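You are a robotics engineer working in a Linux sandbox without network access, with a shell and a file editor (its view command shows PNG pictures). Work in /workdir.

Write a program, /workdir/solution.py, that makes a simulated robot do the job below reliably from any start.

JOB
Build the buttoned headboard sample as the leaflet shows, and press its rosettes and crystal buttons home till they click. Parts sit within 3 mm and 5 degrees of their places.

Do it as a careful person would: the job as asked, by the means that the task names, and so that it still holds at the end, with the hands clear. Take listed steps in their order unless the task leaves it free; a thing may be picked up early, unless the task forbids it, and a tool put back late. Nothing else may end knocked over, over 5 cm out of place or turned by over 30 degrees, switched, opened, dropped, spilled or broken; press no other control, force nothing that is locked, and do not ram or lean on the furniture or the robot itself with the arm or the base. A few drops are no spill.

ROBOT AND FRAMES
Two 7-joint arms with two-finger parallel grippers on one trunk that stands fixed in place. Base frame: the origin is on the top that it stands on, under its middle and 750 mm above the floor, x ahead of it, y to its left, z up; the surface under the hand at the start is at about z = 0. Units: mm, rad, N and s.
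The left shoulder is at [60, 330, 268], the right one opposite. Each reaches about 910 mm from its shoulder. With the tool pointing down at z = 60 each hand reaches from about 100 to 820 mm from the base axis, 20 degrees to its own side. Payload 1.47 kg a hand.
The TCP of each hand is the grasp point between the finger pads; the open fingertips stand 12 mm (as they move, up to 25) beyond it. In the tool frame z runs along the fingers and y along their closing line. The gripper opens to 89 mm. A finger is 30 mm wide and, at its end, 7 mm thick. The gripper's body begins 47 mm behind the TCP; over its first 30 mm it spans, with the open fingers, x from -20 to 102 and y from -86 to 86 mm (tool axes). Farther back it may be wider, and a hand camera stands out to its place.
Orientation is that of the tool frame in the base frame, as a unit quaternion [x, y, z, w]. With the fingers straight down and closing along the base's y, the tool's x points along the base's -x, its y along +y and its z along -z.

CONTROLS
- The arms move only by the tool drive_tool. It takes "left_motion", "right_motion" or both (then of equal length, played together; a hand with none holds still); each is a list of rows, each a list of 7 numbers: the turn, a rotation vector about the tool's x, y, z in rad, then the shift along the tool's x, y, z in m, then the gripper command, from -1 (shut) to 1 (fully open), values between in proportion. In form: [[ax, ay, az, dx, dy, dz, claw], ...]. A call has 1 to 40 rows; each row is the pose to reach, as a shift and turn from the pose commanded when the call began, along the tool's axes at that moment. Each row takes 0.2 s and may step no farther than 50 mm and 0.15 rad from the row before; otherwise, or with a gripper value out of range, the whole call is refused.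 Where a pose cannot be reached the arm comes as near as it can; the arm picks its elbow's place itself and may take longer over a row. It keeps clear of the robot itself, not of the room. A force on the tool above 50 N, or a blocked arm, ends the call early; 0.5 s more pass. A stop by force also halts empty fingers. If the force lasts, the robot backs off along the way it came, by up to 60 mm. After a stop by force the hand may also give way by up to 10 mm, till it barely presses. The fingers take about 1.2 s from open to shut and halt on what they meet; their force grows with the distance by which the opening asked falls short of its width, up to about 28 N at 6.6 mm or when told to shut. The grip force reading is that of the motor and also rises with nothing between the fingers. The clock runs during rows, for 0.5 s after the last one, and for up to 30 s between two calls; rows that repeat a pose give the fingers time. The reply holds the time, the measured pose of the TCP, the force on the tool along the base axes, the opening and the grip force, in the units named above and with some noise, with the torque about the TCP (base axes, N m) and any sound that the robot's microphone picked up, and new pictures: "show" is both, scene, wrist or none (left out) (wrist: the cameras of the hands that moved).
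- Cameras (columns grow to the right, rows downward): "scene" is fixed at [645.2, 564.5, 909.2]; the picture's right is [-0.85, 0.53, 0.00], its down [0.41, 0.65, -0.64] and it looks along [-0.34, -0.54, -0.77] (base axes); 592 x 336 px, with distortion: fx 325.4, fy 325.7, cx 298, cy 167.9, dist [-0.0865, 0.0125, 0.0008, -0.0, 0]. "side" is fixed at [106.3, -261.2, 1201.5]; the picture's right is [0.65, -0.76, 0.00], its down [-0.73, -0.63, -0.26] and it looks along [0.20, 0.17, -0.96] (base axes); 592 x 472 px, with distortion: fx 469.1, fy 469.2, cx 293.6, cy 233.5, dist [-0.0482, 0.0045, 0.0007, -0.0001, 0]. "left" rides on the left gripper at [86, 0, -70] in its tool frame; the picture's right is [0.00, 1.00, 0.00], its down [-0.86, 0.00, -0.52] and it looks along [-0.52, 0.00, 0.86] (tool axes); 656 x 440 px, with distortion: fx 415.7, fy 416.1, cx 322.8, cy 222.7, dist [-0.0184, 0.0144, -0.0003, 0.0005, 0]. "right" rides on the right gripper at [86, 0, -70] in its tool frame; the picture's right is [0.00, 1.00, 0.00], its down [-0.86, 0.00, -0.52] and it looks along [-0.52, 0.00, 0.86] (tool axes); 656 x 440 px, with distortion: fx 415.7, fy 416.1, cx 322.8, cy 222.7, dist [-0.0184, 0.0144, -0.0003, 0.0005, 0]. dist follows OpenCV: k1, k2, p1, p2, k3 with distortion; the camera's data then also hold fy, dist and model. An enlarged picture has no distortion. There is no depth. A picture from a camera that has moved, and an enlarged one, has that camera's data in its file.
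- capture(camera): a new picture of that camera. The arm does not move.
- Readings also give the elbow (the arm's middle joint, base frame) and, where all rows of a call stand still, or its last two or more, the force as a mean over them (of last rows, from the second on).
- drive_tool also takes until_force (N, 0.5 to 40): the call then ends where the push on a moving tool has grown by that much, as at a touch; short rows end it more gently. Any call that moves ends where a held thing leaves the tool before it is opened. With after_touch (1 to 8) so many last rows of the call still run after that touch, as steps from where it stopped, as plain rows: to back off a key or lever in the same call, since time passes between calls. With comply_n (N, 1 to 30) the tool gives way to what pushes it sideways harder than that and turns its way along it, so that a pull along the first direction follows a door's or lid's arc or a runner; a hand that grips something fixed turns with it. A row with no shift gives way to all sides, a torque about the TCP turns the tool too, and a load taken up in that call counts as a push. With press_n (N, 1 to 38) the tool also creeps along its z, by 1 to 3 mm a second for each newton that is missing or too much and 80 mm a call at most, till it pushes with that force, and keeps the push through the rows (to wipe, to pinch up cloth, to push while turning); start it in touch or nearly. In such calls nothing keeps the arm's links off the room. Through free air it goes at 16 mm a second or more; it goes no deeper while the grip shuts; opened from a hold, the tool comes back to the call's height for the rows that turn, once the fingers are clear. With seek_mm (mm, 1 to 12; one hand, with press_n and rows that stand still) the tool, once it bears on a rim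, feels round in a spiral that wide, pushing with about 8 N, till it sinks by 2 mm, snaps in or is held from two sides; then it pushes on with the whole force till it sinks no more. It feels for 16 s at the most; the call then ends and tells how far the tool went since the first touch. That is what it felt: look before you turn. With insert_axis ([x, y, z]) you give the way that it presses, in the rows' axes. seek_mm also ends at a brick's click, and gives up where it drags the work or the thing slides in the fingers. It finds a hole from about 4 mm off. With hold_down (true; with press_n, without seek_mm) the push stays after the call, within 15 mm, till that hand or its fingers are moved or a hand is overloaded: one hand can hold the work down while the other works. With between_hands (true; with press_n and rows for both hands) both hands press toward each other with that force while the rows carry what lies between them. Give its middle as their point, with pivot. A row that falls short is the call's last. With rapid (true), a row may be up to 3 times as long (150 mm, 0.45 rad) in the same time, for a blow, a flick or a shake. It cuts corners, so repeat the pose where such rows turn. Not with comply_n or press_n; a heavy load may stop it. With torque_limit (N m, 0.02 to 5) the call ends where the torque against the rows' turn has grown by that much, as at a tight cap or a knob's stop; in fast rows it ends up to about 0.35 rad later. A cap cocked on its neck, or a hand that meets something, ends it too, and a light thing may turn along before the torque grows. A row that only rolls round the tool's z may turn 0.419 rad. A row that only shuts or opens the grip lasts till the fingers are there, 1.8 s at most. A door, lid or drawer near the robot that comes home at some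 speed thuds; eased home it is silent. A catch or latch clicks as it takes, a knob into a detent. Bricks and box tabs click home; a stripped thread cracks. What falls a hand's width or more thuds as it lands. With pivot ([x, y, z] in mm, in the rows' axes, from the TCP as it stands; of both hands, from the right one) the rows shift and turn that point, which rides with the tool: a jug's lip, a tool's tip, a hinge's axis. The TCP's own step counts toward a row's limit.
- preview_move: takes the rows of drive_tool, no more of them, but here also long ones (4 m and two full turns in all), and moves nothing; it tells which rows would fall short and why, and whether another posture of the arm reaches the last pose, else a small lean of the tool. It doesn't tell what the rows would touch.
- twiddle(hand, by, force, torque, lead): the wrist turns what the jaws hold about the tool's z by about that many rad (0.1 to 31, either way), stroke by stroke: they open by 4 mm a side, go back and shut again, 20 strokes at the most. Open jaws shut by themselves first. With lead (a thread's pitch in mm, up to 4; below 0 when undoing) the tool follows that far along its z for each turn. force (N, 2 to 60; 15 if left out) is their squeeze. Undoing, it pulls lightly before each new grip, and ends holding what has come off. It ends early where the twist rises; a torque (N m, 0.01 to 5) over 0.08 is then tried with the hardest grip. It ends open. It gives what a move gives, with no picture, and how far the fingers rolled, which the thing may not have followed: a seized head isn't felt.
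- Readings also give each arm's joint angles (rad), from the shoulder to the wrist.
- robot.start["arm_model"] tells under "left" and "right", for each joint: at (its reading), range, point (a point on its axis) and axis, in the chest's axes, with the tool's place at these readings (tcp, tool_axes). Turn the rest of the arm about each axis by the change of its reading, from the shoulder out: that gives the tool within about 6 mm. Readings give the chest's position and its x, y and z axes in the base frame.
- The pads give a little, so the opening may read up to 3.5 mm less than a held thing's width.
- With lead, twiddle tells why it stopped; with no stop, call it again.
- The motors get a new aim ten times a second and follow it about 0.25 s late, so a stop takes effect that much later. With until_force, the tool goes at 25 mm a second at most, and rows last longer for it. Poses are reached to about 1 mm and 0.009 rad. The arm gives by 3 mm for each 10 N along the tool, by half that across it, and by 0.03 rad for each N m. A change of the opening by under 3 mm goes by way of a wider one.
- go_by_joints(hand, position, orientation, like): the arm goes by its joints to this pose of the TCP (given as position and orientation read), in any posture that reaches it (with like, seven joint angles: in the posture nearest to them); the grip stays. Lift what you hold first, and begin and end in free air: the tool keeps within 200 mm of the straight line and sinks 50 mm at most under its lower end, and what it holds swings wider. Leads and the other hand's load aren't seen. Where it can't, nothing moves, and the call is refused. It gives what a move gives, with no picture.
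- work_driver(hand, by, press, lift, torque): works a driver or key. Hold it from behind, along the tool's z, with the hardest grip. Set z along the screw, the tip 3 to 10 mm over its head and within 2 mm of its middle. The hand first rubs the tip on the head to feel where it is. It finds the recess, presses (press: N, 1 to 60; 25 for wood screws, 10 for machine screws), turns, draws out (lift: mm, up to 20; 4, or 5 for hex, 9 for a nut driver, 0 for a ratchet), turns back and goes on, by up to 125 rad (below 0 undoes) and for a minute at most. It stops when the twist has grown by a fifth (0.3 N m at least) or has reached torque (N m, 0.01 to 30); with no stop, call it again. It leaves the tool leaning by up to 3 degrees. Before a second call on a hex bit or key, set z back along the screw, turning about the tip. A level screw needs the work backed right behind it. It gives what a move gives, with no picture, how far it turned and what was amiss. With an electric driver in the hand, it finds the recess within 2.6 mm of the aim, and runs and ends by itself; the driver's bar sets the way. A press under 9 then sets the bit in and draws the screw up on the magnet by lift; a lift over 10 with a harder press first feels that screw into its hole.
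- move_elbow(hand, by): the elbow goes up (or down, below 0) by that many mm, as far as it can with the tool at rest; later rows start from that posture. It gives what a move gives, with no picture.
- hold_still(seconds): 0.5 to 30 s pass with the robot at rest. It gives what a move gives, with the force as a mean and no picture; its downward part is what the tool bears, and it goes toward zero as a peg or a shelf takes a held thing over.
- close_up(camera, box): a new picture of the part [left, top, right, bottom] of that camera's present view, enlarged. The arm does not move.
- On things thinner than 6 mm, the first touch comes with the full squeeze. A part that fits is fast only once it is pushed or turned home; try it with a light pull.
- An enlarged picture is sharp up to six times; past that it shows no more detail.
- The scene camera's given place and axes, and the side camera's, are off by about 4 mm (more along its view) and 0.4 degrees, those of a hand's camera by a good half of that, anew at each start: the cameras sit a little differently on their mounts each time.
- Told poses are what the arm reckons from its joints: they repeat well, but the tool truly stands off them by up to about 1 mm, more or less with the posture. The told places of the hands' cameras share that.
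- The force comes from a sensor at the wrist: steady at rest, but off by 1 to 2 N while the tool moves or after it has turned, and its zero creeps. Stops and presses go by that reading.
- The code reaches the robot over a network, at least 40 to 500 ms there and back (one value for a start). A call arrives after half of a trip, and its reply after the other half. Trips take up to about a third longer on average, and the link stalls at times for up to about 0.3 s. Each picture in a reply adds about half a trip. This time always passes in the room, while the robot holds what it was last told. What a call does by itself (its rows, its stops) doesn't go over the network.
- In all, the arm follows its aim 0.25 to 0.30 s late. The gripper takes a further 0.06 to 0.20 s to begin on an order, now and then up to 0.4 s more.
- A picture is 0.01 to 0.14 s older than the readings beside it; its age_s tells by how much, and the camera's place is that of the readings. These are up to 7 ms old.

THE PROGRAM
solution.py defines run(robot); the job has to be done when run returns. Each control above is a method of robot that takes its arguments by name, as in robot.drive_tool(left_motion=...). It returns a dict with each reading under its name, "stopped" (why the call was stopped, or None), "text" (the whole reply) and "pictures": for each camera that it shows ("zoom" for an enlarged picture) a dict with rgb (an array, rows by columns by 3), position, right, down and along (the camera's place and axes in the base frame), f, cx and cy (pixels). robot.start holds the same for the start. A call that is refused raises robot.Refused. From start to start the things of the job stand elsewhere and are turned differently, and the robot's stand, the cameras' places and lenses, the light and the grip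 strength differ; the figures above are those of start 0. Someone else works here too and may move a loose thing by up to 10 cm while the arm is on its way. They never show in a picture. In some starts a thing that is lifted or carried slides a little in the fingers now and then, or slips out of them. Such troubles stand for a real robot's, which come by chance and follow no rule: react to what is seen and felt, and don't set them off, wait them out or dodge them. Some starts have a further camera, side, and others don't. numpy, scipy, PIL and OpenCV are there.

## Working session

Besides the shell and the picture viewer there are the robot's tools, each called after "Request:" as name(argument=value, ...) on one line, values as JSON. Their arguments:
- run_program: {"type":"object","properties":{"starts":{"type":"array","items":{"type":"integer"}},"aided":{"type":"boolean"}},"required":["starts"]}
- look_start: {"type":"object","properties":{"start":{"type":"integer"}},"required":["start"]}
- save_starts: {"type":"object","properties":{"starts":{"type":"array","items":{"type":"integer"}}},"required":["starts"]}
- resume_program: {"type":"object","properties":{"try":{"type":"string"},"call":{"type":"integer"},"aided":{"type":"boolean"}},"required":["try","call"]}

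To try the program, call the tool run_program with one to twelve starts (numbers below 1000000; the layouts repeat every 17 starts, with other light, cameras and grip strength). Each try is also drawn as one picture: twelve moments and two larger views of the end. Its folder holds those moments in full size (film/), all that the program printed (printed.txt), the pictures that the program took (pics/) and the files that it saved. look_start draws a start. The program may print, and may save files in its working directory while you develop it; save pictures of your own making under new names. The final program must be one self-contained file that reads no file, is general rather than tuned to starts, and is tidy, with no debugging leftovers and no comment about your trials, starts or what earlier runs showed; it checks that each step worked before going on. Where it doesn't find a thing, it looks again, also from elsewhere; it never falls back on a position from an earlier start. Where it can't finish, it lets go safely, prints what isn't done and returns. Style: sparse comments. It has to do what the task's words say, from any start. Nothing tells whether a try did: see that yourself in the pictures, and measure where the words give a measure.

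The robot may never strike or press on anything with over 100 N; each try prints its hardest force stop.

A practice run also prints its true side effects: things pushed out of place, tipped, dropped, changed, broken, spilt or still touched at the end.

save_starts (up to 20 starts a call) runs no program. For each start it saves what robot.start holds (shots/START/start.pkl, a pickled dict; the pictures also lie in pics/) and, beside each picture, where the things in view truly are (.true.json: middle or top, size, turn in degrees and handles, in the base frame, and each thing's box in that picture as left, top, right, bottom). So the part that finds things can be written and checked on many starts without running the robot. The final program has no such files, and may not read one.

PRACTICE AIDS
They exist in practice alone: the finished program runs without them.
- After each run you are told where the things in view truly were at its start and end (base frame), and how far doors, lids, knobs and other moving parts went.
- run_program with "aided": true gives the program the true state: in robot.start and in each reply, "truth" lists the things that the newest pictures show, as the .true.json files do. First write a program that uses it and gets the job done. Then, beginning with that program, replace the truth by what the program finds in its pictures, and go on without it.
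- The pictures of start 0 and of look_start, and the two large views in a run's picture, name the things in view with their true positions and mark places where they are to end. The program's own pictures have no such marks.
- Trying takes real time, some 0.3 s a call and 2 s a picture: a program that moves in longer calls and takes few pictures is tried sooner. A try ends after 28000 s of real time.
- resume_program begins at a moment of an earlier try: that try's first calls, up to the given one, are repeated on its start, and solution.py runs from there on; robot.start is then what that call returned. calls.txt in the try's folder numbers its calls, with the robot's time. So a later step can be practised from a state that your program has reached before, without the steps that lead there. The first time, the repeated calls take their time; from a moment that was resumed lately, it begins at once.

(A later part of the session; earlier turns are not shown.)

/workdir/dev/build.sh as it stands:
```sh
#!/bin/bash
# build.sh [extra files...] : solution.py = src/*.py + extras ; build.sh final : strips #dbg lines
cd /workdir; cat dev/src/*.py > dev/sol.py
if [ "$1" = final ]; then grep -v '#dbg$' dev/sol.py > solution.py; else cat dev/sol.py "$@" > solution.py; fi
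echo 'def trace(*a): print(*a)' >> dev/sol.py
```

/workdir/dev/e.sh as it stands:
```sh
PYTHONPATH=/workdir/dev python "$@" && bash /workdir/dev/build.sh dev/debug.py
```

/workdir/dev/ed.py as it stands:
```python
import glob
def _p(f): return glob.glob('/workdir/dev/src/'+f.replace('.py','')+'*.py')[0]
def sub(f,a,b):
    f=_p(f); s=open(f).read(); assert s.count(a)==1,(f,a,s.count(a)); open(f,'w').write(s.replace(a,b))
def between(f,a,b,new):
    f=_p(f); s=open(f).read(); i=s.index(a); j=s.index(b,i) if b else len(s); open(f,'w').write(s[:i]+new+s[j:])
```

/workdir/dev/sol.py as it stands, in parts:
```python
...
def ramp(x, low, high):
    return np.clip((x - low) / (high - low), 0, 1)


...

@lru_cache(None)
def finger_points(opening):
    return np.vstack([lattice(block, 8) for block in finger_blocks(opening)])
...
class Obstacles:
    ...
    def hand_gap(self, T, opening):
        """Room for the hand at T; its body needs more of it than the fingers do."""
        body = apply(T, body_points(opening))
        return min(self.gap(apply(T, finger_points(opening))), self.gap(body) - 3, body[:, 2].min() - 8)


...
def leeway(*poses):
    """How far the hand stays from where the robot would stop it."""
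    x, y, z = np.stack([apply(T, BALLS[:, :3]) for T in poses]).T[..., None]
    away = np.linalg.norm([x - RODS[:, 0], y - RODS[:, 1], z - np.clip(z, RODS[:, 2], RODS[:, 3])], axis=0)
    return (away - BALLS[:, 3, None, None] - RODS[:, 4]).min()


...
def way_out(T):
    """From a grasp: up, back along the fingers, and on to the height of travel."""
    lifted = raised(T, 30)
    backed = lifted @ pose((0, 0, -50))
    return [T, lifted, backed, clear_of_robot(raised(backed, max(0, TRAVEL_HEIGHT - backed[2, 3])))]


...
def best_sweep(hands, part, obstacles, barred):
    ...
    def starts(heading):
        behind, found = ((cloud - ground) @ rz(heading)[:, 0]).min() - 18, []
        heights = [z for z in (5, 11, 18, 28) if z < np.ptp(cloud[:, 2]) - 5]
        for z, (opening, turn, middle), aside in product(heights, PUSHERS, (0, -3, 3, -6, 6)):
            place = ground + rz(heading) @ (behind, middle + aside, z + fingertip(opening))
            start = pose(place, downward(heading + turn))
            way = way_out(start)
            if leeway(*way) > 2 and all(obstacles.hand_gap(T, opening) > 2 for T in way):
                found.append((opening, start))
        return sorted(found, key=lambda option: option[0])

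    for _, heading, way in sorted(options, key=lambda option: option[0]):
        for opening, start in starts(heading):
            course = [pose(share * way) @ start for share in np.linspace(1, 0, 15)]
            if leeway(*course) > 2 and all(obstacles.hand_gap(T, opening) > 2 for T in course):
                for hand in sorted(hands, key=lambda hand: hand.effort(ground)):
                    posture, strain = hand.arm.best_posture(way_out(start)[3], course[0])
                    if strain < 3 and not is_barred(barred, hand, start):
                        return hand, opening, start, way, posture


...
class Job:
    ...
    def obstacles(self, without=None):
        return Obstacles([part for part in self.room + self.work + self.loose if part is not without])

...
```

```bash
cd /workdir; sed -n 1,370p dev/src/j_job.py
```

```text
# ---------------------------------------------------------------- the job

SPIRAL = [np.sqrt(k) * np.array([np.cos(2.4 * k - 2.4), np.sin(2.4 * k - 2.4)]) for k in range(1, 13)]


class Stuck(Exception):
    """The job can't go on."""


class Job:
    def __init__(self, robot):
        self.robot, self.sounds = robot, []
        self.hands = [Hand(robot, name, self.sounds) for name in ('left', 'right')]
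        self.board = self.holder = self.leaflet = self.lost = None
        self.loose, self.seated = [], {}
        self.barred, self.pushes = [], []

    # ------------------------------------------------------------ what is where

    @property
    def room(self):
        """What stands round the work, with the walls behind the leaflet and beside the table."""
        back = self.leaflet.T[0, 3] + 190 if self.leaflet else 680
        side = min(-700, self.board.T[1, 3] - 850) if self.board else -700
        walls = [Part('wall', flat(back, 0)), Part('wall', flat(0, side, 0, -PI / 2))]
        return ROBOT + walls + [part for part in (self.leaflet, self.holder) if part]

    @property
    def work(self):
        """The board with all that is on it."""
        if not self.board:
            return []
        dowels = [Part('dowel', self.board.T @ flat(x, y)) for x, y in DOWELS]
        return [self.board] + dowels + [Part(part.kind, self.board.T @ part.T) for part in self.seated.values()]

    @property
    def missing(self):
        kinds = [seat.kind for seat in SEATS if seat not in self.seated]
        for part in self.loose + [hand.load for hand in self.hands if hand.load]:
            kinds.remove(part.kind)
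        return kinds

    def spare(self, kind):
        return [part for part in self.loose if part.kind == kind]

    def free_seats(self, kind):
        return [seat for seat in SEATS if seat.kind == kind and seat not in self.seated]

    def things(self, without=None):
        return [part for part in self.room + self.work + self.loose if part is not without and part.kind != 'wall']

    def obstacles(self, without=None):
        return Obstacles([part for part in self.room + self.work + self.loose if part is not without])

    def surroundings(self, hand):
        """All that this arm must keep clear of, apart from the robot itself."""
        held = [other.held for other in self.hands if other.load and other is not hand]
        return Obstacles(self.room[len(ROBOT):] + self.work + self.loose + held)

    def travel(self, hand, T, posture):
        """Brings the hand to T, with the other one out of the way."""
        for other in self.hands:
            if other is not hand:
                self.park(other)
        if not hand.travel(self.surroundings(hand), T, posture):
            raise Setback('no free way')

    def park(self, hand):
        if not hand.parked:
            self.rise(hand)
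            T = hand.station(95 if hand.side > 0 else 40, 425, 130, 330)
            hand.parked = hand.travel(self.surroundings(hand), T, hand.arm.best_posture(T)[0])

    def rise(self, hand):
        if hand.T[2, 3] < TRAVEL_HEIGHT - 10 or COLUMNS.hand_gap(hand.T, 44) < 10:
            hand.move(*way_out(hand.T)[1:], until_force=15)

    # ------------------------------------------------------------ looking round

    def survey(self, low, high, skip=()):
        """Pictures that together show the table between the corners, from two sides where they can."""
        spots = lattice(zip((*low, 25), (*high, 25)), 20)
        reach = np.min([np.linalg.norm(spots[:, :2] - hand.arm.shoulder[:2], axis=1) for hand in self.hands], 0)
        spots = spots[(reach < 790) & (reach > 75) & (np.linalg.norm(spots[:, :2], axis=1) > 60)]
        obstacles, stops, shows = self.obstacles(), [], []
        for hand in self.hands:
            for _, T, posture in hand.lookouts:
                if obstacles.hand_gap(T, 0) > 15 and not any(np.allclose(T, view.tool, atol=5) for view in skip):
                    stops.append((hand, T, posture))
                    shows.append(in_sight(T @ MOUNT, spots))
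        shows, chosen = np.array(shows, float), []
        for turn in range(60):
            count = shows[chosen].sum(0)
            gain = shows @ np.select([count == 0, count == 1, count == 2], [1.0, 0.3, 0.05], 0)
            if gain.max() > min(18, len(spots) / 12):
                chosen.append(gain.argmax())
            elif chosen and turn < 40:
                chosen.pop(0)
        views = []
        for hand, T, posture in (stops[i] for i in sorted(chosen)):
            try:
                if not hand.load:
                    hand.open_to(2)
                self.travel(hand, T, posture)
                views.append(hand.look())
            except Setback:
                continue
        trace('survey', len(views))  #dbg
        return views

    def looks_round(self, hands, place, height):
        """Pictures of a place from this high, each from a side that is as new as can be."""
        obstacles, options, yaws = self.obstacles(), [], []
        for hand, yaw, back, more in product(hands, YAWS, (30, 80, 130), (0, 70)):
            T = pose((*place[:2] - back * rz(yaw)[:2, 0], height + more), downward(yaw))
            posture, strain = hand.arm.best_posture(T)
            if strain < 1.5 and obstacles.hand_gap(T, 89) > 25 and unblocked(T @ MOUNT, place[None])[0]:
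                options.append((back / 300 + more / 150 + strain / 3, hand, yaw, T, posture))

        def worth(cost, hand, yaw, *_):
            return min([abs(wrap(yaw - other)) for other in yaws], default=0) - cost - 0.3 * hand.parked

        while options:
            options.sort(key=lambda option: worth(*option))
            _, hand, yaw, T, posture = options.pop()
            try:
                self.travel(hand, T, posture)
            except Setback:
                continue
            yaws.append(yaw)
            if not hand.load:
                hand.open_to(FULL_OPENING)
            yield hand.look()

    def calibrate(self, hand):
        """Finds how the hand's camera truly sits, from three looks at the board's holes."""
        marks = np.array([(x, y, BOARD_TOP) for x, y in SOCKETS + DOWELS])
        views, seen = [], []
        for view in islice(self.looks_round([hand], self.board.middle, 190), 8):
            board = Part('board', fit([view], [self.board], (9, 9, 0, 0, 0, 0.04))[0] @ self.board.T)
            D, share, _ = fit([view], [board], (3, 3, 5, 0.01, 0.01, 0.01))
            views.append(view)
            if share > 0.55:
                uv = view.pix(apply(D @ board.T, marks))
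                shown = sample(view.clear, uv)[:, 0] > 0.99
                seen.append((view, marks[shown], uv[shown]))
                if len(seen) == 3:
                    break
        if len(seen) < 2:
            raise Setback("the board can't be made out from near")

        def errors(x):
            hand.offset[:] = twist(x[:6])
            T = self.board.T @ flat(x[6], x[7], 0, x[8])
            misses = [(view.pix(apply(T, P)) - uv).ravel() for view, P, uv in seen]
            return np.concatenate(misses + [x[:3] / 10, x[3:6] / 0.02])

        x = least_squares(errors, np.zeros(9), x_scale=[1, 1, 1, 0.003, 0.003, 0.003, 1, 1, 0.01]).x
        hand.offset[:] = twist(x[:6])
        trace('calibrated', hand.name, x[:3], x[3:6] * 1000, np.sqrt((errors(x) ** 2).mean()))  #dbg
        self.board.T = self.board.T @ flat(x[6], x[7], 0, x[8])
        return views

    def table(self):
        if not self.board:
            return (-40, -720), (800, 900)
        return (-40, self.board.T[1, 3] - 640), (self.leaflet.T[0, 3] + 150, self.board.T[1, 3] + 640)

    def take_stock(self, views, low, high):
        """Adds the missing parts that the pictures show."""
        for family in (('pink pad', 'teal pad'), ('stile', 'rail'), ('rosette',), ('button',)):
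            wanted = [kind for kind in self.missing if kind in family]
            for part in find(views, wanted, self.things(), low, high) if wanted else ():
                if part.score > 0.3 and part.kind in self.missing:
                    in_holder = self.holder and Obstacles([self.holder]).gap(apply(part.T, [(0, 0, 12)])) < 0
                    self.loose.append(Part(part.kind, raised(part.T, 6 if in_holder else 0)))
                (0.27 < part.score < 0.45) and trace('  found', part.kind, part.middle, round(part.score, 2), part.score > 0.3)  #dbg

    def first_look(self):
        views = []
        for least in (0.35, 0.25, 0.12):
            views += self.survey((200, -300), (620, 480), views)
            boards = find(views, ['board'], ROBOT, (0, -700), (800, 900))
            if boards and boards[0].score > least:
                break
        else:
            raise Setback("the board isn't to be seen")
        self.board = boards[0]
        self.leaflet = find_leaflet(views, self.board)
        for hand in self.hands[::-1]:
            views += self.calibrate(hand)
        views += self.survey(*self.table())
        holders = find(views, ['holder'], self.things(), *self.table())
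        self.holder = next((part for part in holders if part.score > 0.3), None)
        trace('board', self.board.T[:3, 3], yaw_of(self.board.T), 'leaflet', self.leaflet.T[:3, 3], 'holder', self.holder and self.holder.middle)  #dbg
        self.take_stock(views, *self.table())
        tried = []
        for kind in self.missing:
            self.follow_up(kind, views, *self.table(), tried)

    def study(self, guess):
        """Finds from several near looks how a part lies, whichever way that is; None if there is no such part."""
        small = guess.kind in ROUND
        views = list(islice(self.looks_round(self.hands, guess.middle, guess.middle[2] + (130 if small else 190)), 4))
        if len(views) < 2:
            return None
        if small:
            nearer = suspects(views, guess.kind, self.things(), guess.middle[:2] - 60, guess.middle[:2] + 60)
            guess = next((other for other in nearer if apart(other.T, guess.T) < 28), guess)
        part, around = (any_round_pose if small else any_long_pose)(views, guess, self.things()), self.obstacles()
        borne = part.lowest < 4 or around.gap(apply(part.T, part.shape.cloud)) < 8
        trace('study', guess.kind, guess.middle, '%.2f ->' % guess.score, part.middle, 'lean %.2f low %.1f score %.2f' % (part.lean, part.lowest, part.score), borne, len(views))  #dbg
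        if part.score < 0.38 or part.lowest < -5 or not borne or around.gap(part.middle[None]) < 1:
            return None
        part.studied = True
        return part.moved(part.middle, least_turn(part.T[:3, 2], (0, 0, 1))) if part.lean < 0.07 else part

    def follow_up(self, kind, views, low, high, tried, hunches=()):
        """Takes a near look at the likeliest places that the pictures show; gives the part, if one lies there."""
        def new(guess):
            return all(other.kind != kind or apart(guess.T, other.T) > 20 for other in tried)

        likely = [guess for guess in suspects(views, kind, self.things(), low, high)
                  if guess.score > 0.3 and new(guess)]
        trace('suspects', kind, [(guess.middle, round(float(guess.score), 2)) for guess in likely[:4]])  #dbg
        for guess in filter(new, [*likely[:3], *hunches]):
            tried.append(guess)
            part = self.study(guess)
            if part:
                self.loose.append(part)
                return part

    def search(self, kind, lost=None):
        """Looks for a part round the place where it was lost and then all over the table."""
        areas, views, tried = [self.table()] * (1 if self.spare(kind) else 2), [], []
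        if lost:
            reach, (low, high) = 190 + SHAPES[kind].size[0] / 2, self.table()
            areas.insert(0, (np.maximum(low, lost.middle[:2] - reach), np.minimum(high, lost.middle[:2] + reach)))
        for low, high in areas:
            known = len(self.loose)
            views += self.survey(low, high, views)
            self.check_board(views)
            part = self.follow_up(kind, views, low, high, tried, [lowered(lost, self.obstacles())] if lost else [])
            if part:
                return self.adopt(part)
            self.take_stock(views, low, high)
            if any(part.kind == kind for part in self.loose[known:]):
                return
        if not self.spare(kind):
            raise Stuck(f'no further {kind} is to be found')

    def adopt(self, part):
        """A part that has fallen into a seat only needs pressing."""
        local = Part(part.kind, inv(self.board.T) @ part.T)
        for seat in self.free_seats(part.kind):
            askew = part.kind not in ROUND and abs(np.sin(yaw_of(local.T) - yaw_of(seat.T))) > 0.04
            if apart(local.T, seat.T) < 3 and local.T[2, 3] < seat.T[2, 3] + 12 and local.lean < 0.2 and not askew:
                home = Part(seat.kind, seat.T)
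                if self.press(None, home):
                    self.loose.remove(part)
                    self.seated[seat] = home

    # ------------------------------------------------------------ taking a part

    def choose(self, kind):
        """The next part to take and its seat: fallen ones first, by way of the table if need be."""
        spare = self.spare(kind)
        fallen = [part for part in spare if part.studied]
        for parts in filter(None, (fallen, [part for part in spare if part not in fallen])):
            plan, seat = self.pair_up(parts, self.free_seats(kind))
            aside = self.aside(parts) if not plan or plan.cost > 7 else None
            if aside and (not plan or aside.cost + 5 < plan.cost):
                return aside, None
            if plan:
                return plan, seat
        if self.barred:
            self.barred.clear()
            return self.choose(kind)
        near = Obstacles(spare)
        blockers = [other for other in self.loose
                    if other.kind != kind and near.gap(apply(other.T, other.shape.cloud)) < 25]
        return self.aside(blockers), None

    def aside(self, parts):
        """A plan to lay one of the parts on a free spot."""
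        for part in parts:
            obstacles = self.obstacles(part)
            plans = [best_plan([hand], part, obstacles, obstacles, self.rests(hand, part.kind, obstacles), self.barred)
                     for hand in self.hands]
            if any(plans):
                return min(filter(None, plans), key=lambda plan: plan.cost)

    def pair_up(self, parts, seats):
        """Shares the seats out among the parts by reach, and plans for the pair that is easiest now."""
        efforts = np.array([[min(hand.effort(part.middle) + hand.effort(place) for hand in self.hands)
                             + np.linalg.norm(part.middle - place) / 1000
                             for place in (apply(self.board.T, seat.middle) for seat in seats)] for part in parts])
        shared = sorted(zip(*linear_sum_assignment(efforts)), key=lambda pair: efforts[pair])
        plans = []
        for i, j in shared + [(i, efforts[i].argmin()) for i, j in shared if j != efforts[i].argmin()]:
            around = Obstacles(self.room + [other for other in self.loose if other is not parts[i]])
            goals = seat_goals(self.board, seats[j])
            plan = best_plan(self.hands, parts[i], self.obstacles(parts[i]), around, goals, self.barred)
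            if plan:
                plans.append((plan.cost + 3 * ((i, j) not in shared), plan, seats[j]))
                if plan.cost < 1.5:
                    break
        return min(plans, key=lambda option: option[0], default=(0, None, None))[1:]

    def rests(self, hand, kind, obstacles):
        """Goals on spots of the table that are clear of other things and handy for this arm, or better for both."""
        y, (length, width, _) = self.board.T[1, 3], SHAPES[kind].size
        grid = lattice(((200, self.leaflet.T[0, 3]), (y - 480, y + 480), (15, 15)), 25)
        room = obstacles.distances(grid, slice(None)).min(0)
        efforts = np.array([sum(other.effort(p) * (1 if other is hand else 0.05) for other in self.hands)
                            for p in grid])
        spots = []
        for i in np.argsort(efforts - np.minimum(room, 70 + length / 3) / 25):
            new = all(np.linalg.norm(grid[i, :2] - spot) > 70 for spot in spots)
            if len(spots) < 8 and room[i] > width / 2 + 33 and new:
                spots.append(grid[i, :2])
        return rest_goals(self.hands, obstacles, kind, spots)

    def lose(self, part, why):
        """Forgets where the part is; gives the setback that has it looked for."""
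        self.loose.remove(part)
        return Setback(why, part)

    def locate(self, view, part, lengthwise=True):
        """Fits a loose part to a near picture; one that has been studied may be hard to see from here."""
        if part.kind == 'button':
            axes, shifts = axes_near(part.T[:3, 2], 0.55, 0.08), lattice(((-8, 8), (-8, 8), (0, 0)), 0.5)
            seen = follow_button(view, part, axes, shifts, self.things(part))
            fits = seen.score > 0.13 and seen.T[:3, 2] @ part.T[:3, 2] > np.cos(0.2)
        else:
            span = (7 * lengthwise, 7, 0, 0, 0, 0 if part.kind in ROUND else 0.05)
            D, share, _ = fit([view], [part], span, self.things(part), pose(part.middle, rz(yaw_of(part.T))))
            seen = Part(part.kind, D @ part.T, share)
            fits = seen.score > 0.4
        trace('locate', part.kind, seen.middle, 'moved', seen.middle - part.middle, 'score %.2f alike %.2f' % (seen.score, resemblance(view, view.clear, seen, 0.2)), fits)  #dbg
        alike = resemblance(view, view.clear, seen, 0.2) > 0.3
        if fits and alike:
            part.T = seen.T
        elif not (part.studied and (fits or alike)):
            raise self.lose(part, f"the {part.kind} isn't as it was")

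    def over_end(self, hand, part, T):
        """The pose T, moved along a bar till the camera looks straight down on its end; None where there is no room."""
        along = part.T[:3, 0] * np.sign(part.T[:3, 0] @ T[:3, 0])
        end, obstacles = part.middle + along * part.shape.size[0] / 2, self.obstacles()
        for shift in range(0, 150, 10):
            U = pose(shift * along) @ T
            if obstacles.hand_gap(U, round(hand.opening)) < 5:
                return None
            _, down, ahead = apply(inv(U @ MOUNT), end)
            if down > -0.45 * ahead:
                return U if hand.reaches(U) else None

    def pick(self, plan):
        hand, part = plan.hand, plan.part

        def way():
            return way_out(part.T @ inv(plan.grip))

        def approach(*poses, step=5.0):
            if hand.move(*poses, step=step, until_force=5):
                raise self.lose(part, f'the hand met something on its way to the {part.kind}')

        trace('pick', hand.name, part.kind, part.middle, 'cost %.1f' % plan.cost, 'tilt %.2f' % np.arccos(min(1, -way()[0][2, 2])), 'lean %.2f' % part.lean, plan.width, plan.opening, plan.posture)  #dbg
        self.barred.append((hand, way()[0]))
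```

```bash
cd /workdir; sed -n 371,720p dev/src/j_job.py
```

```text
        self.travel(hand, way()[3], plan.posture)
        hand.open_to(plan.opening)
        self.locate(hand.look(), part)
        if not hand.reaches(*way()[2::-1]):
            raise Setback(f"the arm can't get down to the {part.kind}")
        over_end = self.over_end(hand, part, way()[2]) if part.kind in BARS else None
        if over_end is not None:
            approach(over_end)
            self.locate(hand.look(), part)
        approach(*way()[2:0:-1])
        self.locate(hand.look(), part, part.kind not in BARS)
        hand.settle(way()[1], 1.0)
        approach(way()[0], step=2.5)
        if np.linalg.norm((hand.T - way()[0])[:3, 3]) > 4:
            raise Setback(f"the arm can't get down to the {part.kind}")
        grip = inv(hand.T) @ part.T
        trace('at grasp', (inv(way()[0]) @ hand.T)[:3, 3])  #dbg
        hand.open_to(0)
        if abs(hand.opening - plan.width + 1) > 3:
            hand.open_to(plan.opening)
            raise self.lose(part, f'the fingers missed the {part.kind}')
        self.loose.remove(part)
        self.sounds.clear()
        hand.load, hand.width = Part(part.kind, centred(part.kind, grip)), plan.width
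        if hand.move(way()[1], step=5, until_force=12):
            hand.lay_down()
            raise Setback(f'the {part.kind} caught on something', part)
        self.barred.pop()
        if hand.move(*way()[2:], until_force=12):
            raise Setback(f'the {part.kind} met something on its way')

    def turn_over(self, giver):
        """Passes a bar or pad that lay on its edge or its face to the other hand, which takes it by its top."""
        taker = self.hands[giver is self.hands[0]]
        for offer, posture, plan in meetings(giver, taker, self.obstacles())[:30:5]:
            trace('meeting', giver.name, offer[:3, 3], offer[:3, 2], posture, plan.posture, 'cost %.1f' % plan.cost)  #dbg
            self.park(taker)
            taker.open_to(plan.opening)
            if not giver.travel(self.surroundings(giver), offer, posture):
                continue
            part = giver.held
            if not taker.travel(self.surroundings(taker), part.T @ inv(plan.grip) @ STAND_OFF, plan.posture):
                continue
            D, share, _ = fit([taker.look()], [part], (4, 5, 3, 0.05, 0.05, 0.08), frame=part.frame)
            trace('offered', apply(D, part.middle) - part.middle, turn_between(part.T, D @ part.T) * 1000, 'share %.2f' % share)  #dbg
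            part.T = D @ part.T if share > 0.4 else part.T
            T = part.T @ inv(plan.grip)
            if taker.reaches(T @ STAND_OFF, T) and not taker.move(T @ STAND_OFF, T, step=5, until_force=5):
                taker.open_to(0)
                trace('taken', taker.opening, taker.force, giver.force)  #dbg
                if abs(taker.opening - plan.width + 1) < 3:
                    taker.load, taker.width = Part(part.kind, centred(part.kind, inv(taker.T) @ part.T)), plan.width
                    giver.load = None
                    giver.open_to(giver.width + 26)
                    giver.move(giver.T @ STAND_OFF, until_force=8)
                    return
            taker.open_to(plan.opening)
            taker.move(T @ STAND_OFF)

    def sweep(self, part):
        """Pushes a part that lies hemmed in to where the fingers have room for it; tells whether there was a way."""
        found = best_sweep(self.hands, part, self.obstacles(part), self.pushes)
        if not found:
            return False
        hand, opening, start, way, posture = found
        trace('sweep', hand.name, part.middle, start[:3, 3], way)  #dbg
        self.pushes.append((hand, start))
        hand.open_to(opening)
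        self.travel(hand, way_out(start)[3], posture)
        hand.move(way_out(start)[2], until_force=5)
        hand.settle(way_out(start)[2], 1.0)
        if not hand.move(start, step=2.5, until_force=3):
            hand.move(pose(way) @ start, step=5, until_force=5)
        trace('swept', hand.T[:3, 3], hand.stopped)  #dbg
        self.loose.remove(part)
        self.lost = part.moved(part.middle + (hand.T - start)[:3, 3] * (1, 1, 0))
        return True

    # ------------------------------------------------------------ seating a part

    def track(self, view, hiding=(), strictness=1.0):
        """The board's pose as this picture has it, or None."""
        work, frame = self.work, pose(view.tool[:3, 3] * (1, 1, 0))
        D, share, _ = fit([view], work, (4, 4, 2, 0.008, 0.008, 0.015), work + self.loose + list(hiding), frame)
        T = D @ self.board.T
        trace('track', T[:3, 3] - self.board.T[:3, 3], turn_between(self.board.T, T) * 1000, 'share %.2f n %d' % (share, _))  #dbg
        if share > strictness * (0.62 if self.free_seats('pink pad') else 0.48):
            self.board.T = flat(*T[:2, 3], 0, yaw_of(T))
            return T

    def coverage(self, camera):
        """How much of the board and the table round it a camera sees from this pose."""
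        return in_sight(camera, apply(self.board.T, lattice(((-200, 200), (-230, 230), (20, 20)), 30))).mean()

    def check_board(self, views):
        """Finds the work anew if the pictures show that it has been moved."""
        views = sorted((view for view in views if self.coverage(view.T) > 0.3), key=lambda view: -self.coverage(view.T))
        if not views:
            return

        def fitted(T, rough=False):
            parts = [Part(part.kind, T @ inv(self.board.T) @ part.T) for part in self.work]
            if rough:
                parts = [part for part in parts if part.kind != 'dowel']
                D, share, _ = fit(views[:1], parts[:9], (24, 24, 0, 0, 0, 0.13), parts)
            else:
                D, share, _ = fit(views[:2], parts, (6, 6, 0, 0, 0, 0.03), parts)
            return Part('board', D @ T, share)

        best = fitted(self.board.T)
        if best.score < 0.5:
            starts = product(range(-90, 91, 45), range(-90, 91, 45), (0,), (-0.25, 0, 0.25))
            boards = sorted((fitted(self.board.T @ flat(*start), True) for start in starts), key=lambda b: -b.score)
            best = max((fitted(board.T) for board in boards[:4]), key=lambda board: board.score)
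        trace('board again', best.T[:3, 3] - self.board.T[:3, 3], 'share %.2f' % best.score)  #dbg
        if best.score > 0.5:
            self.board.T = best.T

    def find_board(self, hand):
        """Looks at the work from high above."""
        self.rise(hand)
        views, obstacles = [], self.obstacles()
        stops = [stop for stop in hand.lookouts if obstacles.hand_gap(stop[1], 0) > 15]
        for _, T, _ in sorted(stops, key=lambda stop: -self.coverage(stop[1] @ MOUNT))[:30]:
            posture, strain = hand.arm.best_posture(T, like=hand.joints)
            if len(views) < 2 and strain < 3 and hand.travel(self.surroundings(hand), T, posture):
                views.append(hand.look())
        self.check_board(views)

    def carry(self, hand, goals, around, height):
        """Brings the load this high over the easiest goal, anew if it has swung; gives that goal and a picture."""
        for _ in range(3):
            grip = hand.load.T
            _, goal, posture = put_choice(hand.arm, hand.joints, around, grip, hand.width, goals(grip, hand.width))
            if goal is None:
                break
            self.travel(hand, way_out(goal @ inv(grip))[3], posture)
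            if hand.move(raised(goal @ inv(grip), height), until_force=8, step=5):
                raise Setback(f'the {hand.load.kind} met something on its way')
            view = hand.look()
            seen = in_fingers(view, hand.load)
            trace('in hand', hand.load.kind, seen is not None and (Part(hand.load.kind, seen).middle - hand.load.middle, Rotation.from_matrix(seen[:3, :3] @ grip[:3, :3].T).as_rotvec() * 1000))  #dbg
            hand.load.T = grip if seen is None else seen
            if np.linalg.norm(turn_between(grip, hand.load.T)) < 0.1:
                return goal, view
            self.rise(hand)
        raise Setback(f"the {hand.load.kind} can't be put there as it is held")

    def set_down(self, hand):
        """Lays the load on a free spot of the table, or failing that on what is under the hand."""
        kind, obstacles = hand.load.kind, self.obstacles()
        over_table = [stop[1:] for stop in hand.lookouts if abs(stop[1][1, 3] - self.board.T[1, 3]) < 400]
        for _ in range(2):
            try:
                self.carry(hand, self.rests(hand, kind, obstacles), obstacles, 30)
                break
            except Setback:
                if not hand.load:
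                    raise
                self.rise(hand)
                nearest = min(over_table, key=lambda stop: np.abs(stop[1] - hand.joints).sum())
                hand.travel(self.surroundings(hand), *nearest)
        self.lost = hand.held
        trace('set down', kind, self.lost.middle, 'lean %.2f slant %.2f' % (self.lost.lean, slant(hand.T)))  #dbg
        hand.lay_down()

    def aim(self, hand, seat):
        """Brings the load over its seat; gives the board's pose as seen from there, and the goal in its axes."""
        around = Obstacles(self.room + self.loose)
        for strictness in (1.0, 0.85, 0.7):
            goal, view = self.carry(hand, seat_goals(self.board, seat), around, ENTRY[seat.kind] + 40)
            local = inv(self.board.T) @ goal
            board = self.track(view, [Part(seat.kind, view.tool @ hand.load.T)], strictness)
            if board is not None:
                return board, local
            self.find_board(hand)
        raise Setback("the board can't be made out from near")

    def put(self, hand, seat):
        kind = seat.kind
        for _ in range(2):
            board, local = self.aim(hand, seat)
            if self.insert(hand, kind, board @ local @ inv(hand.load.T), board[:3, :2] @ np.sign(seat.T[:2, 3])):
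                break
            self.rise(hand)
        else:
            raise Setback(f"the {kind} won't go in")
        hand.release()
        part = Part(kind, local)
        seen = None if kind in ROUND else self.inspect(hand, part)
        if not seen and not self.press(hand, part):
            raise Setback(f"the {kind} isn't home", Part(kind, self.board.T @ local))
        self.seated[seat] = seen or part

    def insert(self, hand, kind, T, outward):
        """Lowers the load toward the tool pose T; where it lands on a flat, it tries the places round about."""
        release = release_height(kind, T, hand.width)
        T = pose(0.6 * outward * (kind in BARS)) @ T
        aim, level, pokes = T, np.inf, []
        hand.move(raised(T, ENTRY[kind] + 6), step=10, until_force=8)
        for _ in range(14):
            hand.settle(raised(aim, min(level, ENTRY[kind] + 1) + 4))
            hand.lower(T[2, 3] + release)
            height = hand.T[2, 3] - T[2, 3]
            trace('insert', kind, 'off', hand.T[:2, 3] - T[:2, 3], 'height %.1f release %.1f' % (height, release), height > release + 2)  #dbg
            if kind in BARS and height < 7.5:
                return hand.bed(T[2, 3] + release, outward)
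            if height < release + 2 and ('pad' not in kind or BOARD_TOP + height < FRAME_TOP - 1):
                return True
            if height < level - 5:
                inside = height < ENTRY[kind] - 5
                spacing = (0.6, 0.6) if inside or 'pad' in kind else (2.2, 1.0) if kind in BARS else (1.4, 1.4)
                middle = pose((*hand.T[:2, 3], T[2, 3]), T[:3, :3]) if np.isfinite(level) else T
                level, pokes = height, [flat(*T[:2, :2] @ (spacing * poke)) @ middle for poke in SPIRAL]
            if not pokes:
                break
            aim = pokes.pop(0)
            hand.move(raised(hand.T, max(level, height) + 5 - height), step=3)
        return False

    def inspect(self, hand, part):
        """Looks how a bar or pad sits; gives it in the board's axes if it is home, else None."""
        view = hand.look()
        board = self.track(view, [Part(part.kind, self.board.T @ part.T)])
        board = self.board.T if board is None else board
        D, share, _ = fit([view], [Part(part.kind, board @ part.T)], (3, 3, 4, 0.04, 0.04, 0.02), self.work)
        seen = inv(board) @ D @ board @ part.T
        trace('inspect', part.kind, seen[:3, 3] - part.T[:3, 3], turn_between(part.T, seen) * 1000, 'share %.2f' % share, self.sounds)  #dbg
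        square = np.linalg.norm(turn_between(part.T, seen)) < 0.03
        if share > 0.65 and square and apart(seen, part.T) < 2.8 and seen[2, 3] < part.T[2, 3] + 1.5:
            return Part(part.kind, flat(*seen[:2, 3], part.T[2, 3], yaw_of(seen)))

    def pressing_pose(self, part, yaw, tilt=0.0):
        """The tool's pose when the shut fingertips bear on the part's middle, with it home."""
        top = apply(self.board.T @ part.T, (0, 0, part.shape.size[2]))
        return pose(top, downward(yaw, tilt)) @ pose((-12 * np.sign(tilt), 0, -fingertip(0) - 3.5 * abs(tilt)))

    def come_to_press(self, part):
        """Brings the hand that reaches the part best over it; gives that hand and its yaw and tilt."""
        for hand in self.hands:
            self.rise(hand)
        placed, options = Part(part.kind, self.board.T @ part.T), []
        around = Obstacles(self.room + [other for other in self.loose if apart(other.T, placed.T) > 5])
        for hand, yaw, tilt in product(self.hands, YAWS, (0, -0.2, 0.2)):
            way = way_out(self.pressing_pose(part, yaw, tilt))
            posture, strain = hand.arm.best_posture(way[3], way[0])
            if strain < 6:
                gap = min(around.hand_gap(T, 0) for T in way)
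                cost = strain + 8 * abs(tilt) + hand.effort(way[0][:3, 3]) + cramped(gap)
                options.append((cost, hand, yaw, tilt, way, posture))
        for cost, hand, yaw, tilt, way, posture in sorted(options, key=lambda option: option[0])[:4]:
            if np.isfinite(cost):
                hand.open_to(44)
                self.travel(hand, way[3], posture)
                if hand.reaches(*way[2::-1]):
                    hand.move(way[2])
                    self.track(hand.look(), [placed])
                    return hand, yaw, tilt
        raise Setback(f'no hand gets at the {part.kind} to press it', placed)

    def press(self, hand, part):
        """Presses the part with shut fingertips, of this hand if it has room; tells whether it is home."""
        T = self.pressing_pose(part, yaw_of(hand.T) + PI) if hand else None
        roomy = hand and Obstacles(self.room + self.loose).hand_gap(T, 0) >= 5
        if not roomy or not hand.reaches(raised(T, 18), raised(T, -3)):
            hand, yaw, tilt = self.come_to_press(part)
            T = self.pressing_pose(part, yaw, tilt)
        hand.open_to(0)
        hand.move(raised(T, 22), until_force=8, step=10)
        for force in (10, 18):
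            hand.settle(raised(T, 16), 1.0)
            hand.move(raised(T, -8), step=1, until_force=force)
            height = hand.T[2, 3] - T[2, 3]
            trace('press', 'height %.1f' % height, bool(hand.stopped), self.sounds)  #dbg
            hand.move(raised(hand.T, 12), step=5)
            clicked, level = self.sounds[-1:] == ['snap'], -3 < height < (1 if part.kind in ROUND else 2)
            if clicked or level and (force > 10 or part.kind not in ROUND):
                self.sounds.clear()
                return True
        return False

    # ------------------------------------------------------------ the whole job

    def advance(self, kind):
        """Takes the next step toward seating a part of this kind."""
        for hand in self.hands:
            self.rise(hand)
        holding = [hand for hand in self.hands if hand.load]
        if holding:
            self.set_down(holding[0])
        elif self.lost and self.lost.kind in self.missing:
            lost, self.lost = self.lost, None
            self.search(lost.kind, lost)
        elif not self.spare(kind):
            self.search(kind)
        else:
            plan, seat = self.choose(kind)
            stubborn = [part for part in self.spare(kind)
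                        if not plan or sum(apart(T, part.T) < 75 for _, T in self.barred + self.pushes) % 6 == 5]
            if any(map(self.sweep, stubborn)):
                return
            if not plan:
                raise Stuck(f'no hand gets at a {kind}')
            self.pick(plan)
            if seat:
                self.put(plan.hand, seat)
            elif plan.part.upper_side:
                self.turn_over(plan.hand)

    def fill(self, kind):
        """Seats one more part of this kind."""
        free = len(self.free_seats(kind))
        for _ in range(50):
            try:
                self.advance(kind)
            except (Setback, self.robot.Refused) as setback:
                print(f'{kind}: {setback}')
                trace('SETBACK')  #dbg
                self.lost = getattr(setback, 'lost', None) or self.lost
            if len(self.free_seats(kind)) < free:
                return
        raise Stuck(f"a {kind} can't be seated")

    def withdraw(self):
        """Lets go of what is still held and takes the hands away."""
        for hand in self.hands:
            with suppress(Setback, self.robot.Refused):
                if hand.load:
                    self.set_down(hand)
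        for hand in self.hands:
            with suppress(Setback, self.robot.Refused):
                self.park(hand)


def run(robot):
    job = Job(robot)
    try:
        job.first_look()
        for seat in SEATS:
            job.fill(seat.kind)
    except (Stuck, Setback, robot.Refused) as reason:
        print(f'Stopped: {reason}.')
    job.withdraw()
    left = Counter(seat.kind for seat in SEATS if seat not in job.seated)
    if left:
        print('Not seated: ' + ', '.join(f'{count} x {kind}' for kind, count in left.items()))
    else:
        print('The headboard is built.')
```

```bash
cd /workdir/dev; cat > /tmp/e1.py <<'EOF'
from ed import *
sub('a_', "    return np.clip((x - low) / (high - low), 0, 1)", "    return np.clip((x - low) / np.subtract(high, low, dtype=np.float32), 0, 1)")
sub('h_', """            way = way_out(start)
            if leeway(*way) > 2 and all(obstacles.hand_gap(T, opening) > 2 for T in way):
                found.append((opening, start))""", """            if roomy(way_out(start), opening):
                found.append((opening, start))""")
sub('h_', """    @lru_cache(None)
    def starts(heading):""", """    def roomy(poses, opening):
        return leeway(*poses) > 2 and all(obstacles.hand_gap(T, opening) > 2 for T in poses)

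    @lru_cache(None)
    def starts(heading):""")
sub('h_', "            if leeway(*course) > 2 and all(obstacles.hand_gap(T, opening) > 2 for T in course):", "            if roomy(course, opening):")
EOF
bash e.sh /tmp/e1.py; cat t44.py; cat t42.py; python3 t44.py 030_start101 416,516 409,610
```

```text
from lg import *
run=sys.argv[1]; L=Log(run); pts=[tuple(map(float,a.split(','))) for a in sys.argv[2:]]
ims=[];lab=[]
for x,y in pts:
    n=0
    for i in sorted(L.raw):
        v=L.view(i); P=np.array([[x,y,9.]])
        if in_sight(v.T,P)[0] and n<6:
            n+=1; u=v.pix(P)[0]; r=int(60*415/np.linalg.norm(v.T[:3,3]-P[0]))
            def crop(a): return cv2.getRectSubPix(np.ascontiguousarray(a),(2*r,2*r),tuple(map(float,u)))
            ims+= [crop(v.rgb[...,::-1]), cv2.cvtColor(crop(likeness(v,'rosette')),cv2.COLOR_GRAY2BGR)]; lab+=[f'{i} {v.hand}','']
            c=np.round(u).astype(int); print(i,v.rgb[c[1],c[0]],np.float32(v.tones[1][c[1],c[0]]), 'bg',v.rgb[c[1],min(655,c[0]+r//2)],np.float32(v.tones[1][c[1],min(655,c[0]+r//2)]))
sheet(ims,6,220,220,lab)
"""first look offline with white balance"""
from lg import *
import re,time
np.set_printoptions(precision=2,suppress=True)
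st=pickle.load(open('/workdir/shots/0/start.pkl','rb'))
class R: start=st
for run in sys.argv[1:]:
    L=Log(run); txt=open(f'/workdir/runs/{run}/trace.txt').read(); last=int(re.search(r'\[(\d+)\] board \[',txt).group(1)); t=time.time()
    W={h:WhiteBalance() for h in ('left','right')}; V=[]; truth={}
    for h in W: W[h].learn(cv2.imread(f'/workdir/runs/{run}/pics/000_{h}.png')[...,::-1])
    for i in sorted(L.raw):
        if i>last: break
        v=L.view(i)
        if run<'030':
            if v.tool[2,3]>280: W[v.hand].learn(v.rgb)
            g=W[v.hand].gains; v.rgb=np.uint8(np.clip(v.rgb*g+.5,0,255)); v.white=np.maximum(220*np.minimum(g,1),np.percentile(v.rgb[::4, ::4], 99.7, axis=(0, 1)))
        V.append(v)
    print(run,len(V),{h:W[h].gains for h in W})
    J=Job(R); J.board=find(V[:6],['board'],ROBOT,(0,-700),(800,900))[0]; J.leaflet=find_leaflet(V,J.board)
    J.holder=next((p for p in find(V,['holder'],J.things(),*J.table()) if p.score>.3),None); print(' board %.2f'%J.board.score,'holder',J.holder and round(J.holder.score,2))
    for family in (('pink pad', 'teal pad'), ('stile', 'rail'), ('rosette',), ('button',)):
        wanted=[k for k in J.missing if k in family]; F=find(V,wanted,J.things(),*J.table()); print('  ',family,[round(float(p.score),2) for p in F],flush=True)
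        for p in F:
            if p.score>.3 and p.kind in J.missing: J.loose.append(p)
    print('  missing',J.missing,'%.0fs'%(time.time()-t),flush=True)
    if 0: sheet([v.rgb[...,::-1] for v in V[-20::2][:9]],3,500,340,[v.hand for v in V[-20::2][:9]])
10 [238 246 199] [0.22 0.29] bg [202 197 193] [0.01 0.01]
21 [216 169 115] [0.27 0.36] bg [199 188 182] [0.06 0.04]
23 [232 176 117] [0.29 0.38] bg [139 136 129] [0.02 0.03]
41 [241 228 173] [0.2  0.27] bg [232 231 227] [-0.  0.]
74 [232 190 132] [0.24 0.32] bg [157 150 144] [0.03 0.02]
82 [239 245 183] [0.22 0.29] bg [241 255 255] [-0.06 -0.02]
86 [241 253 217] [0.22 0.3 ] bg [236 238 235] [-0.02 -0.  ]
88 [242 255 246] [-0.02  0.09] bg [209 204 198] [0.02 0.02]
90 [241 255 242] [0.07 0.21] bg [241 247 245] [-0.02  0.  ]
371 [242 254 250] [-0.06  0.01] bg [98 97 95] [0.01 0.01]
406 [225 198 143] [0.21 0.28] bg [108 104 101] [0.03 0.01]
408 [240 254 221] [0.22 0.3 ] bg [240 255 255] [-0.06 -0.02]
```

View /workdir/dev/m.png

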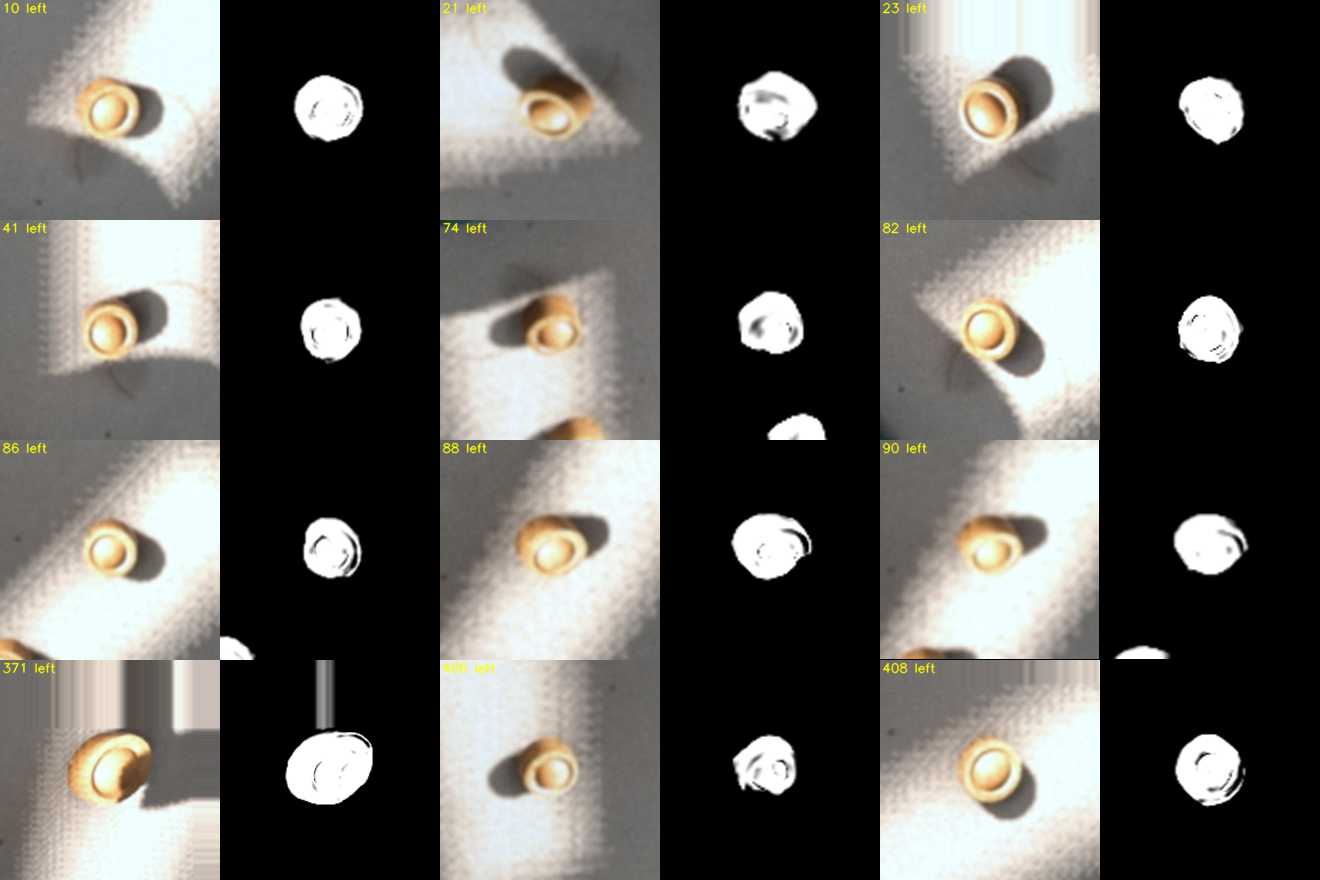

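```bash
cd /workdir/dev; (python3 t42.py 030_start101 030_start135 030_start54 > /tmp/o1.txt 2>&1 &  python3 t42.py 030_start109 030_start129 030_start35 > /tmp/o2.txt 2>&1; wait); cat /tmp/o1.txt /tmp/o2.txt
```

```text
030_start101 47 {'left': array([0.93, 1.  , 1.13]), 'right': array([0.97, 1.  , 1.09])}
 board 0.39 holder 0.65
   ('pink pad', 'teal pad') [0.8, 0.79, 0.77, 0.75]
   ('stile', 'rail') [0.79, 0.79, 0.78, 0.77]
   ('rosette',) [0.62, 0.6, 0.59, 0.53, 0.19, 0.19, 0.19, 0.17, 0.17, 0.15, 0.13, 0.12, 0.12, 0.1]
   ('button',) [0.58, 0.57, 0.57, 0.56, 0.55, 0.52, 0.52, 0.49, 0.15, 0.1, 0.1]
  missing [] 32s
030_start135 38 {'left': array([0.98, 1.  , 1.03]), 'right': array([1.01, 1.  , 1.02])}
 board 0.42 holder 0.61
   ('pink pad', 'teal pad') [0.85, 0.83, 0.82, 0.81]
   ('stile', 'rail') [0.8, 0.75, 0.72, 0.71]
   ('rosette',) [0.69, 0.68, 0.62, 0.56]
   ('button',) [0.63, 0.56, 0.52, 0.51, 0.5, 0.49, 0.48, 0.42, 0.21, 0.18, 0.17, 0.17, 0.17, 0.16, 0.14, 0.12, 0.11, 0.1]
  missing [] 26s
030_start54 30 {'left': array([0.96, 1.  , 1.07]), 'right': array([0.92, 1.  , 1.11])}
 board 0.62 holder 0.58
   ('pink pad', 'teal pad') [0.87, 0.85, 0.83, 0.81]
   ('stile', 'rail') [0.8, 0.79, 0.79, 0.72]
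   ('rosette',) [0.73, 0.71, 0.69, 0.68, 0.12, 0.12]
   ('button',) [0.68, 0.58, 0.56, 0.55, 0.54, 0.54, 0.53, 0.52]
  missing [] 23s
030_start109 31 {'left': array([0.97, 1.  , 1.05]), 'right': array([0.95, 1.  , 1.08])}
 board 0.52 holder 0.46
   ('pink pad', 'teal pad') [0.83, 0.83, 0.77, 0.76]
   ('stile', 'rail') [0.79, 0.76, 0.74, 0.71]
   ('rosette',) [0.63, 0.61, 0.59, 0.57]
   ('button',) [0.63, 0.55, 0.54, 0.52, 0.49, 0.46, 0.45, 0.42]
  missing [] 22s
030_start129 31 {'left': array([0.96, 1.  , 1.08]), 'right': array([0.95, 1.  , 1.09])}
 board 0.74 holder 0.47
   ('pink pad', 'teal pad') [0.87, 0.83, 0.82, 0.79]
   ('stile', 'rail') [0.82, 0.8, 0.79, 0.77]
   ('rosette',) [0.64, 0.63, 0.63, 0.6, 0.11]
   ('button',) [0.68, 0.66, 0.61, 0.59, 0.58, 0.57, 0.55, 0.55, 0.19, 0.15]
  missing [] 23s
030_start35 33 {'left': array([1.03, 1.  , 1.04]), 'right': array([1.4 , 1.  , 0.87])}
 board 0.65 holder 0.59
   ('pink pad', 'teal pad') [0.86, 0.83, 0.83, 0.8]
   ('stile', 'rail') [0.83, 0.8, 0.77, 0.74]
   ('rosette',) [0.69, 0.63, 0.58, 0.48]
   ('button',) [0.62, 0.6, 0.59, 0.55, 0.53, 0.51, 0.49, 0.47]
  missing [] 23s
```

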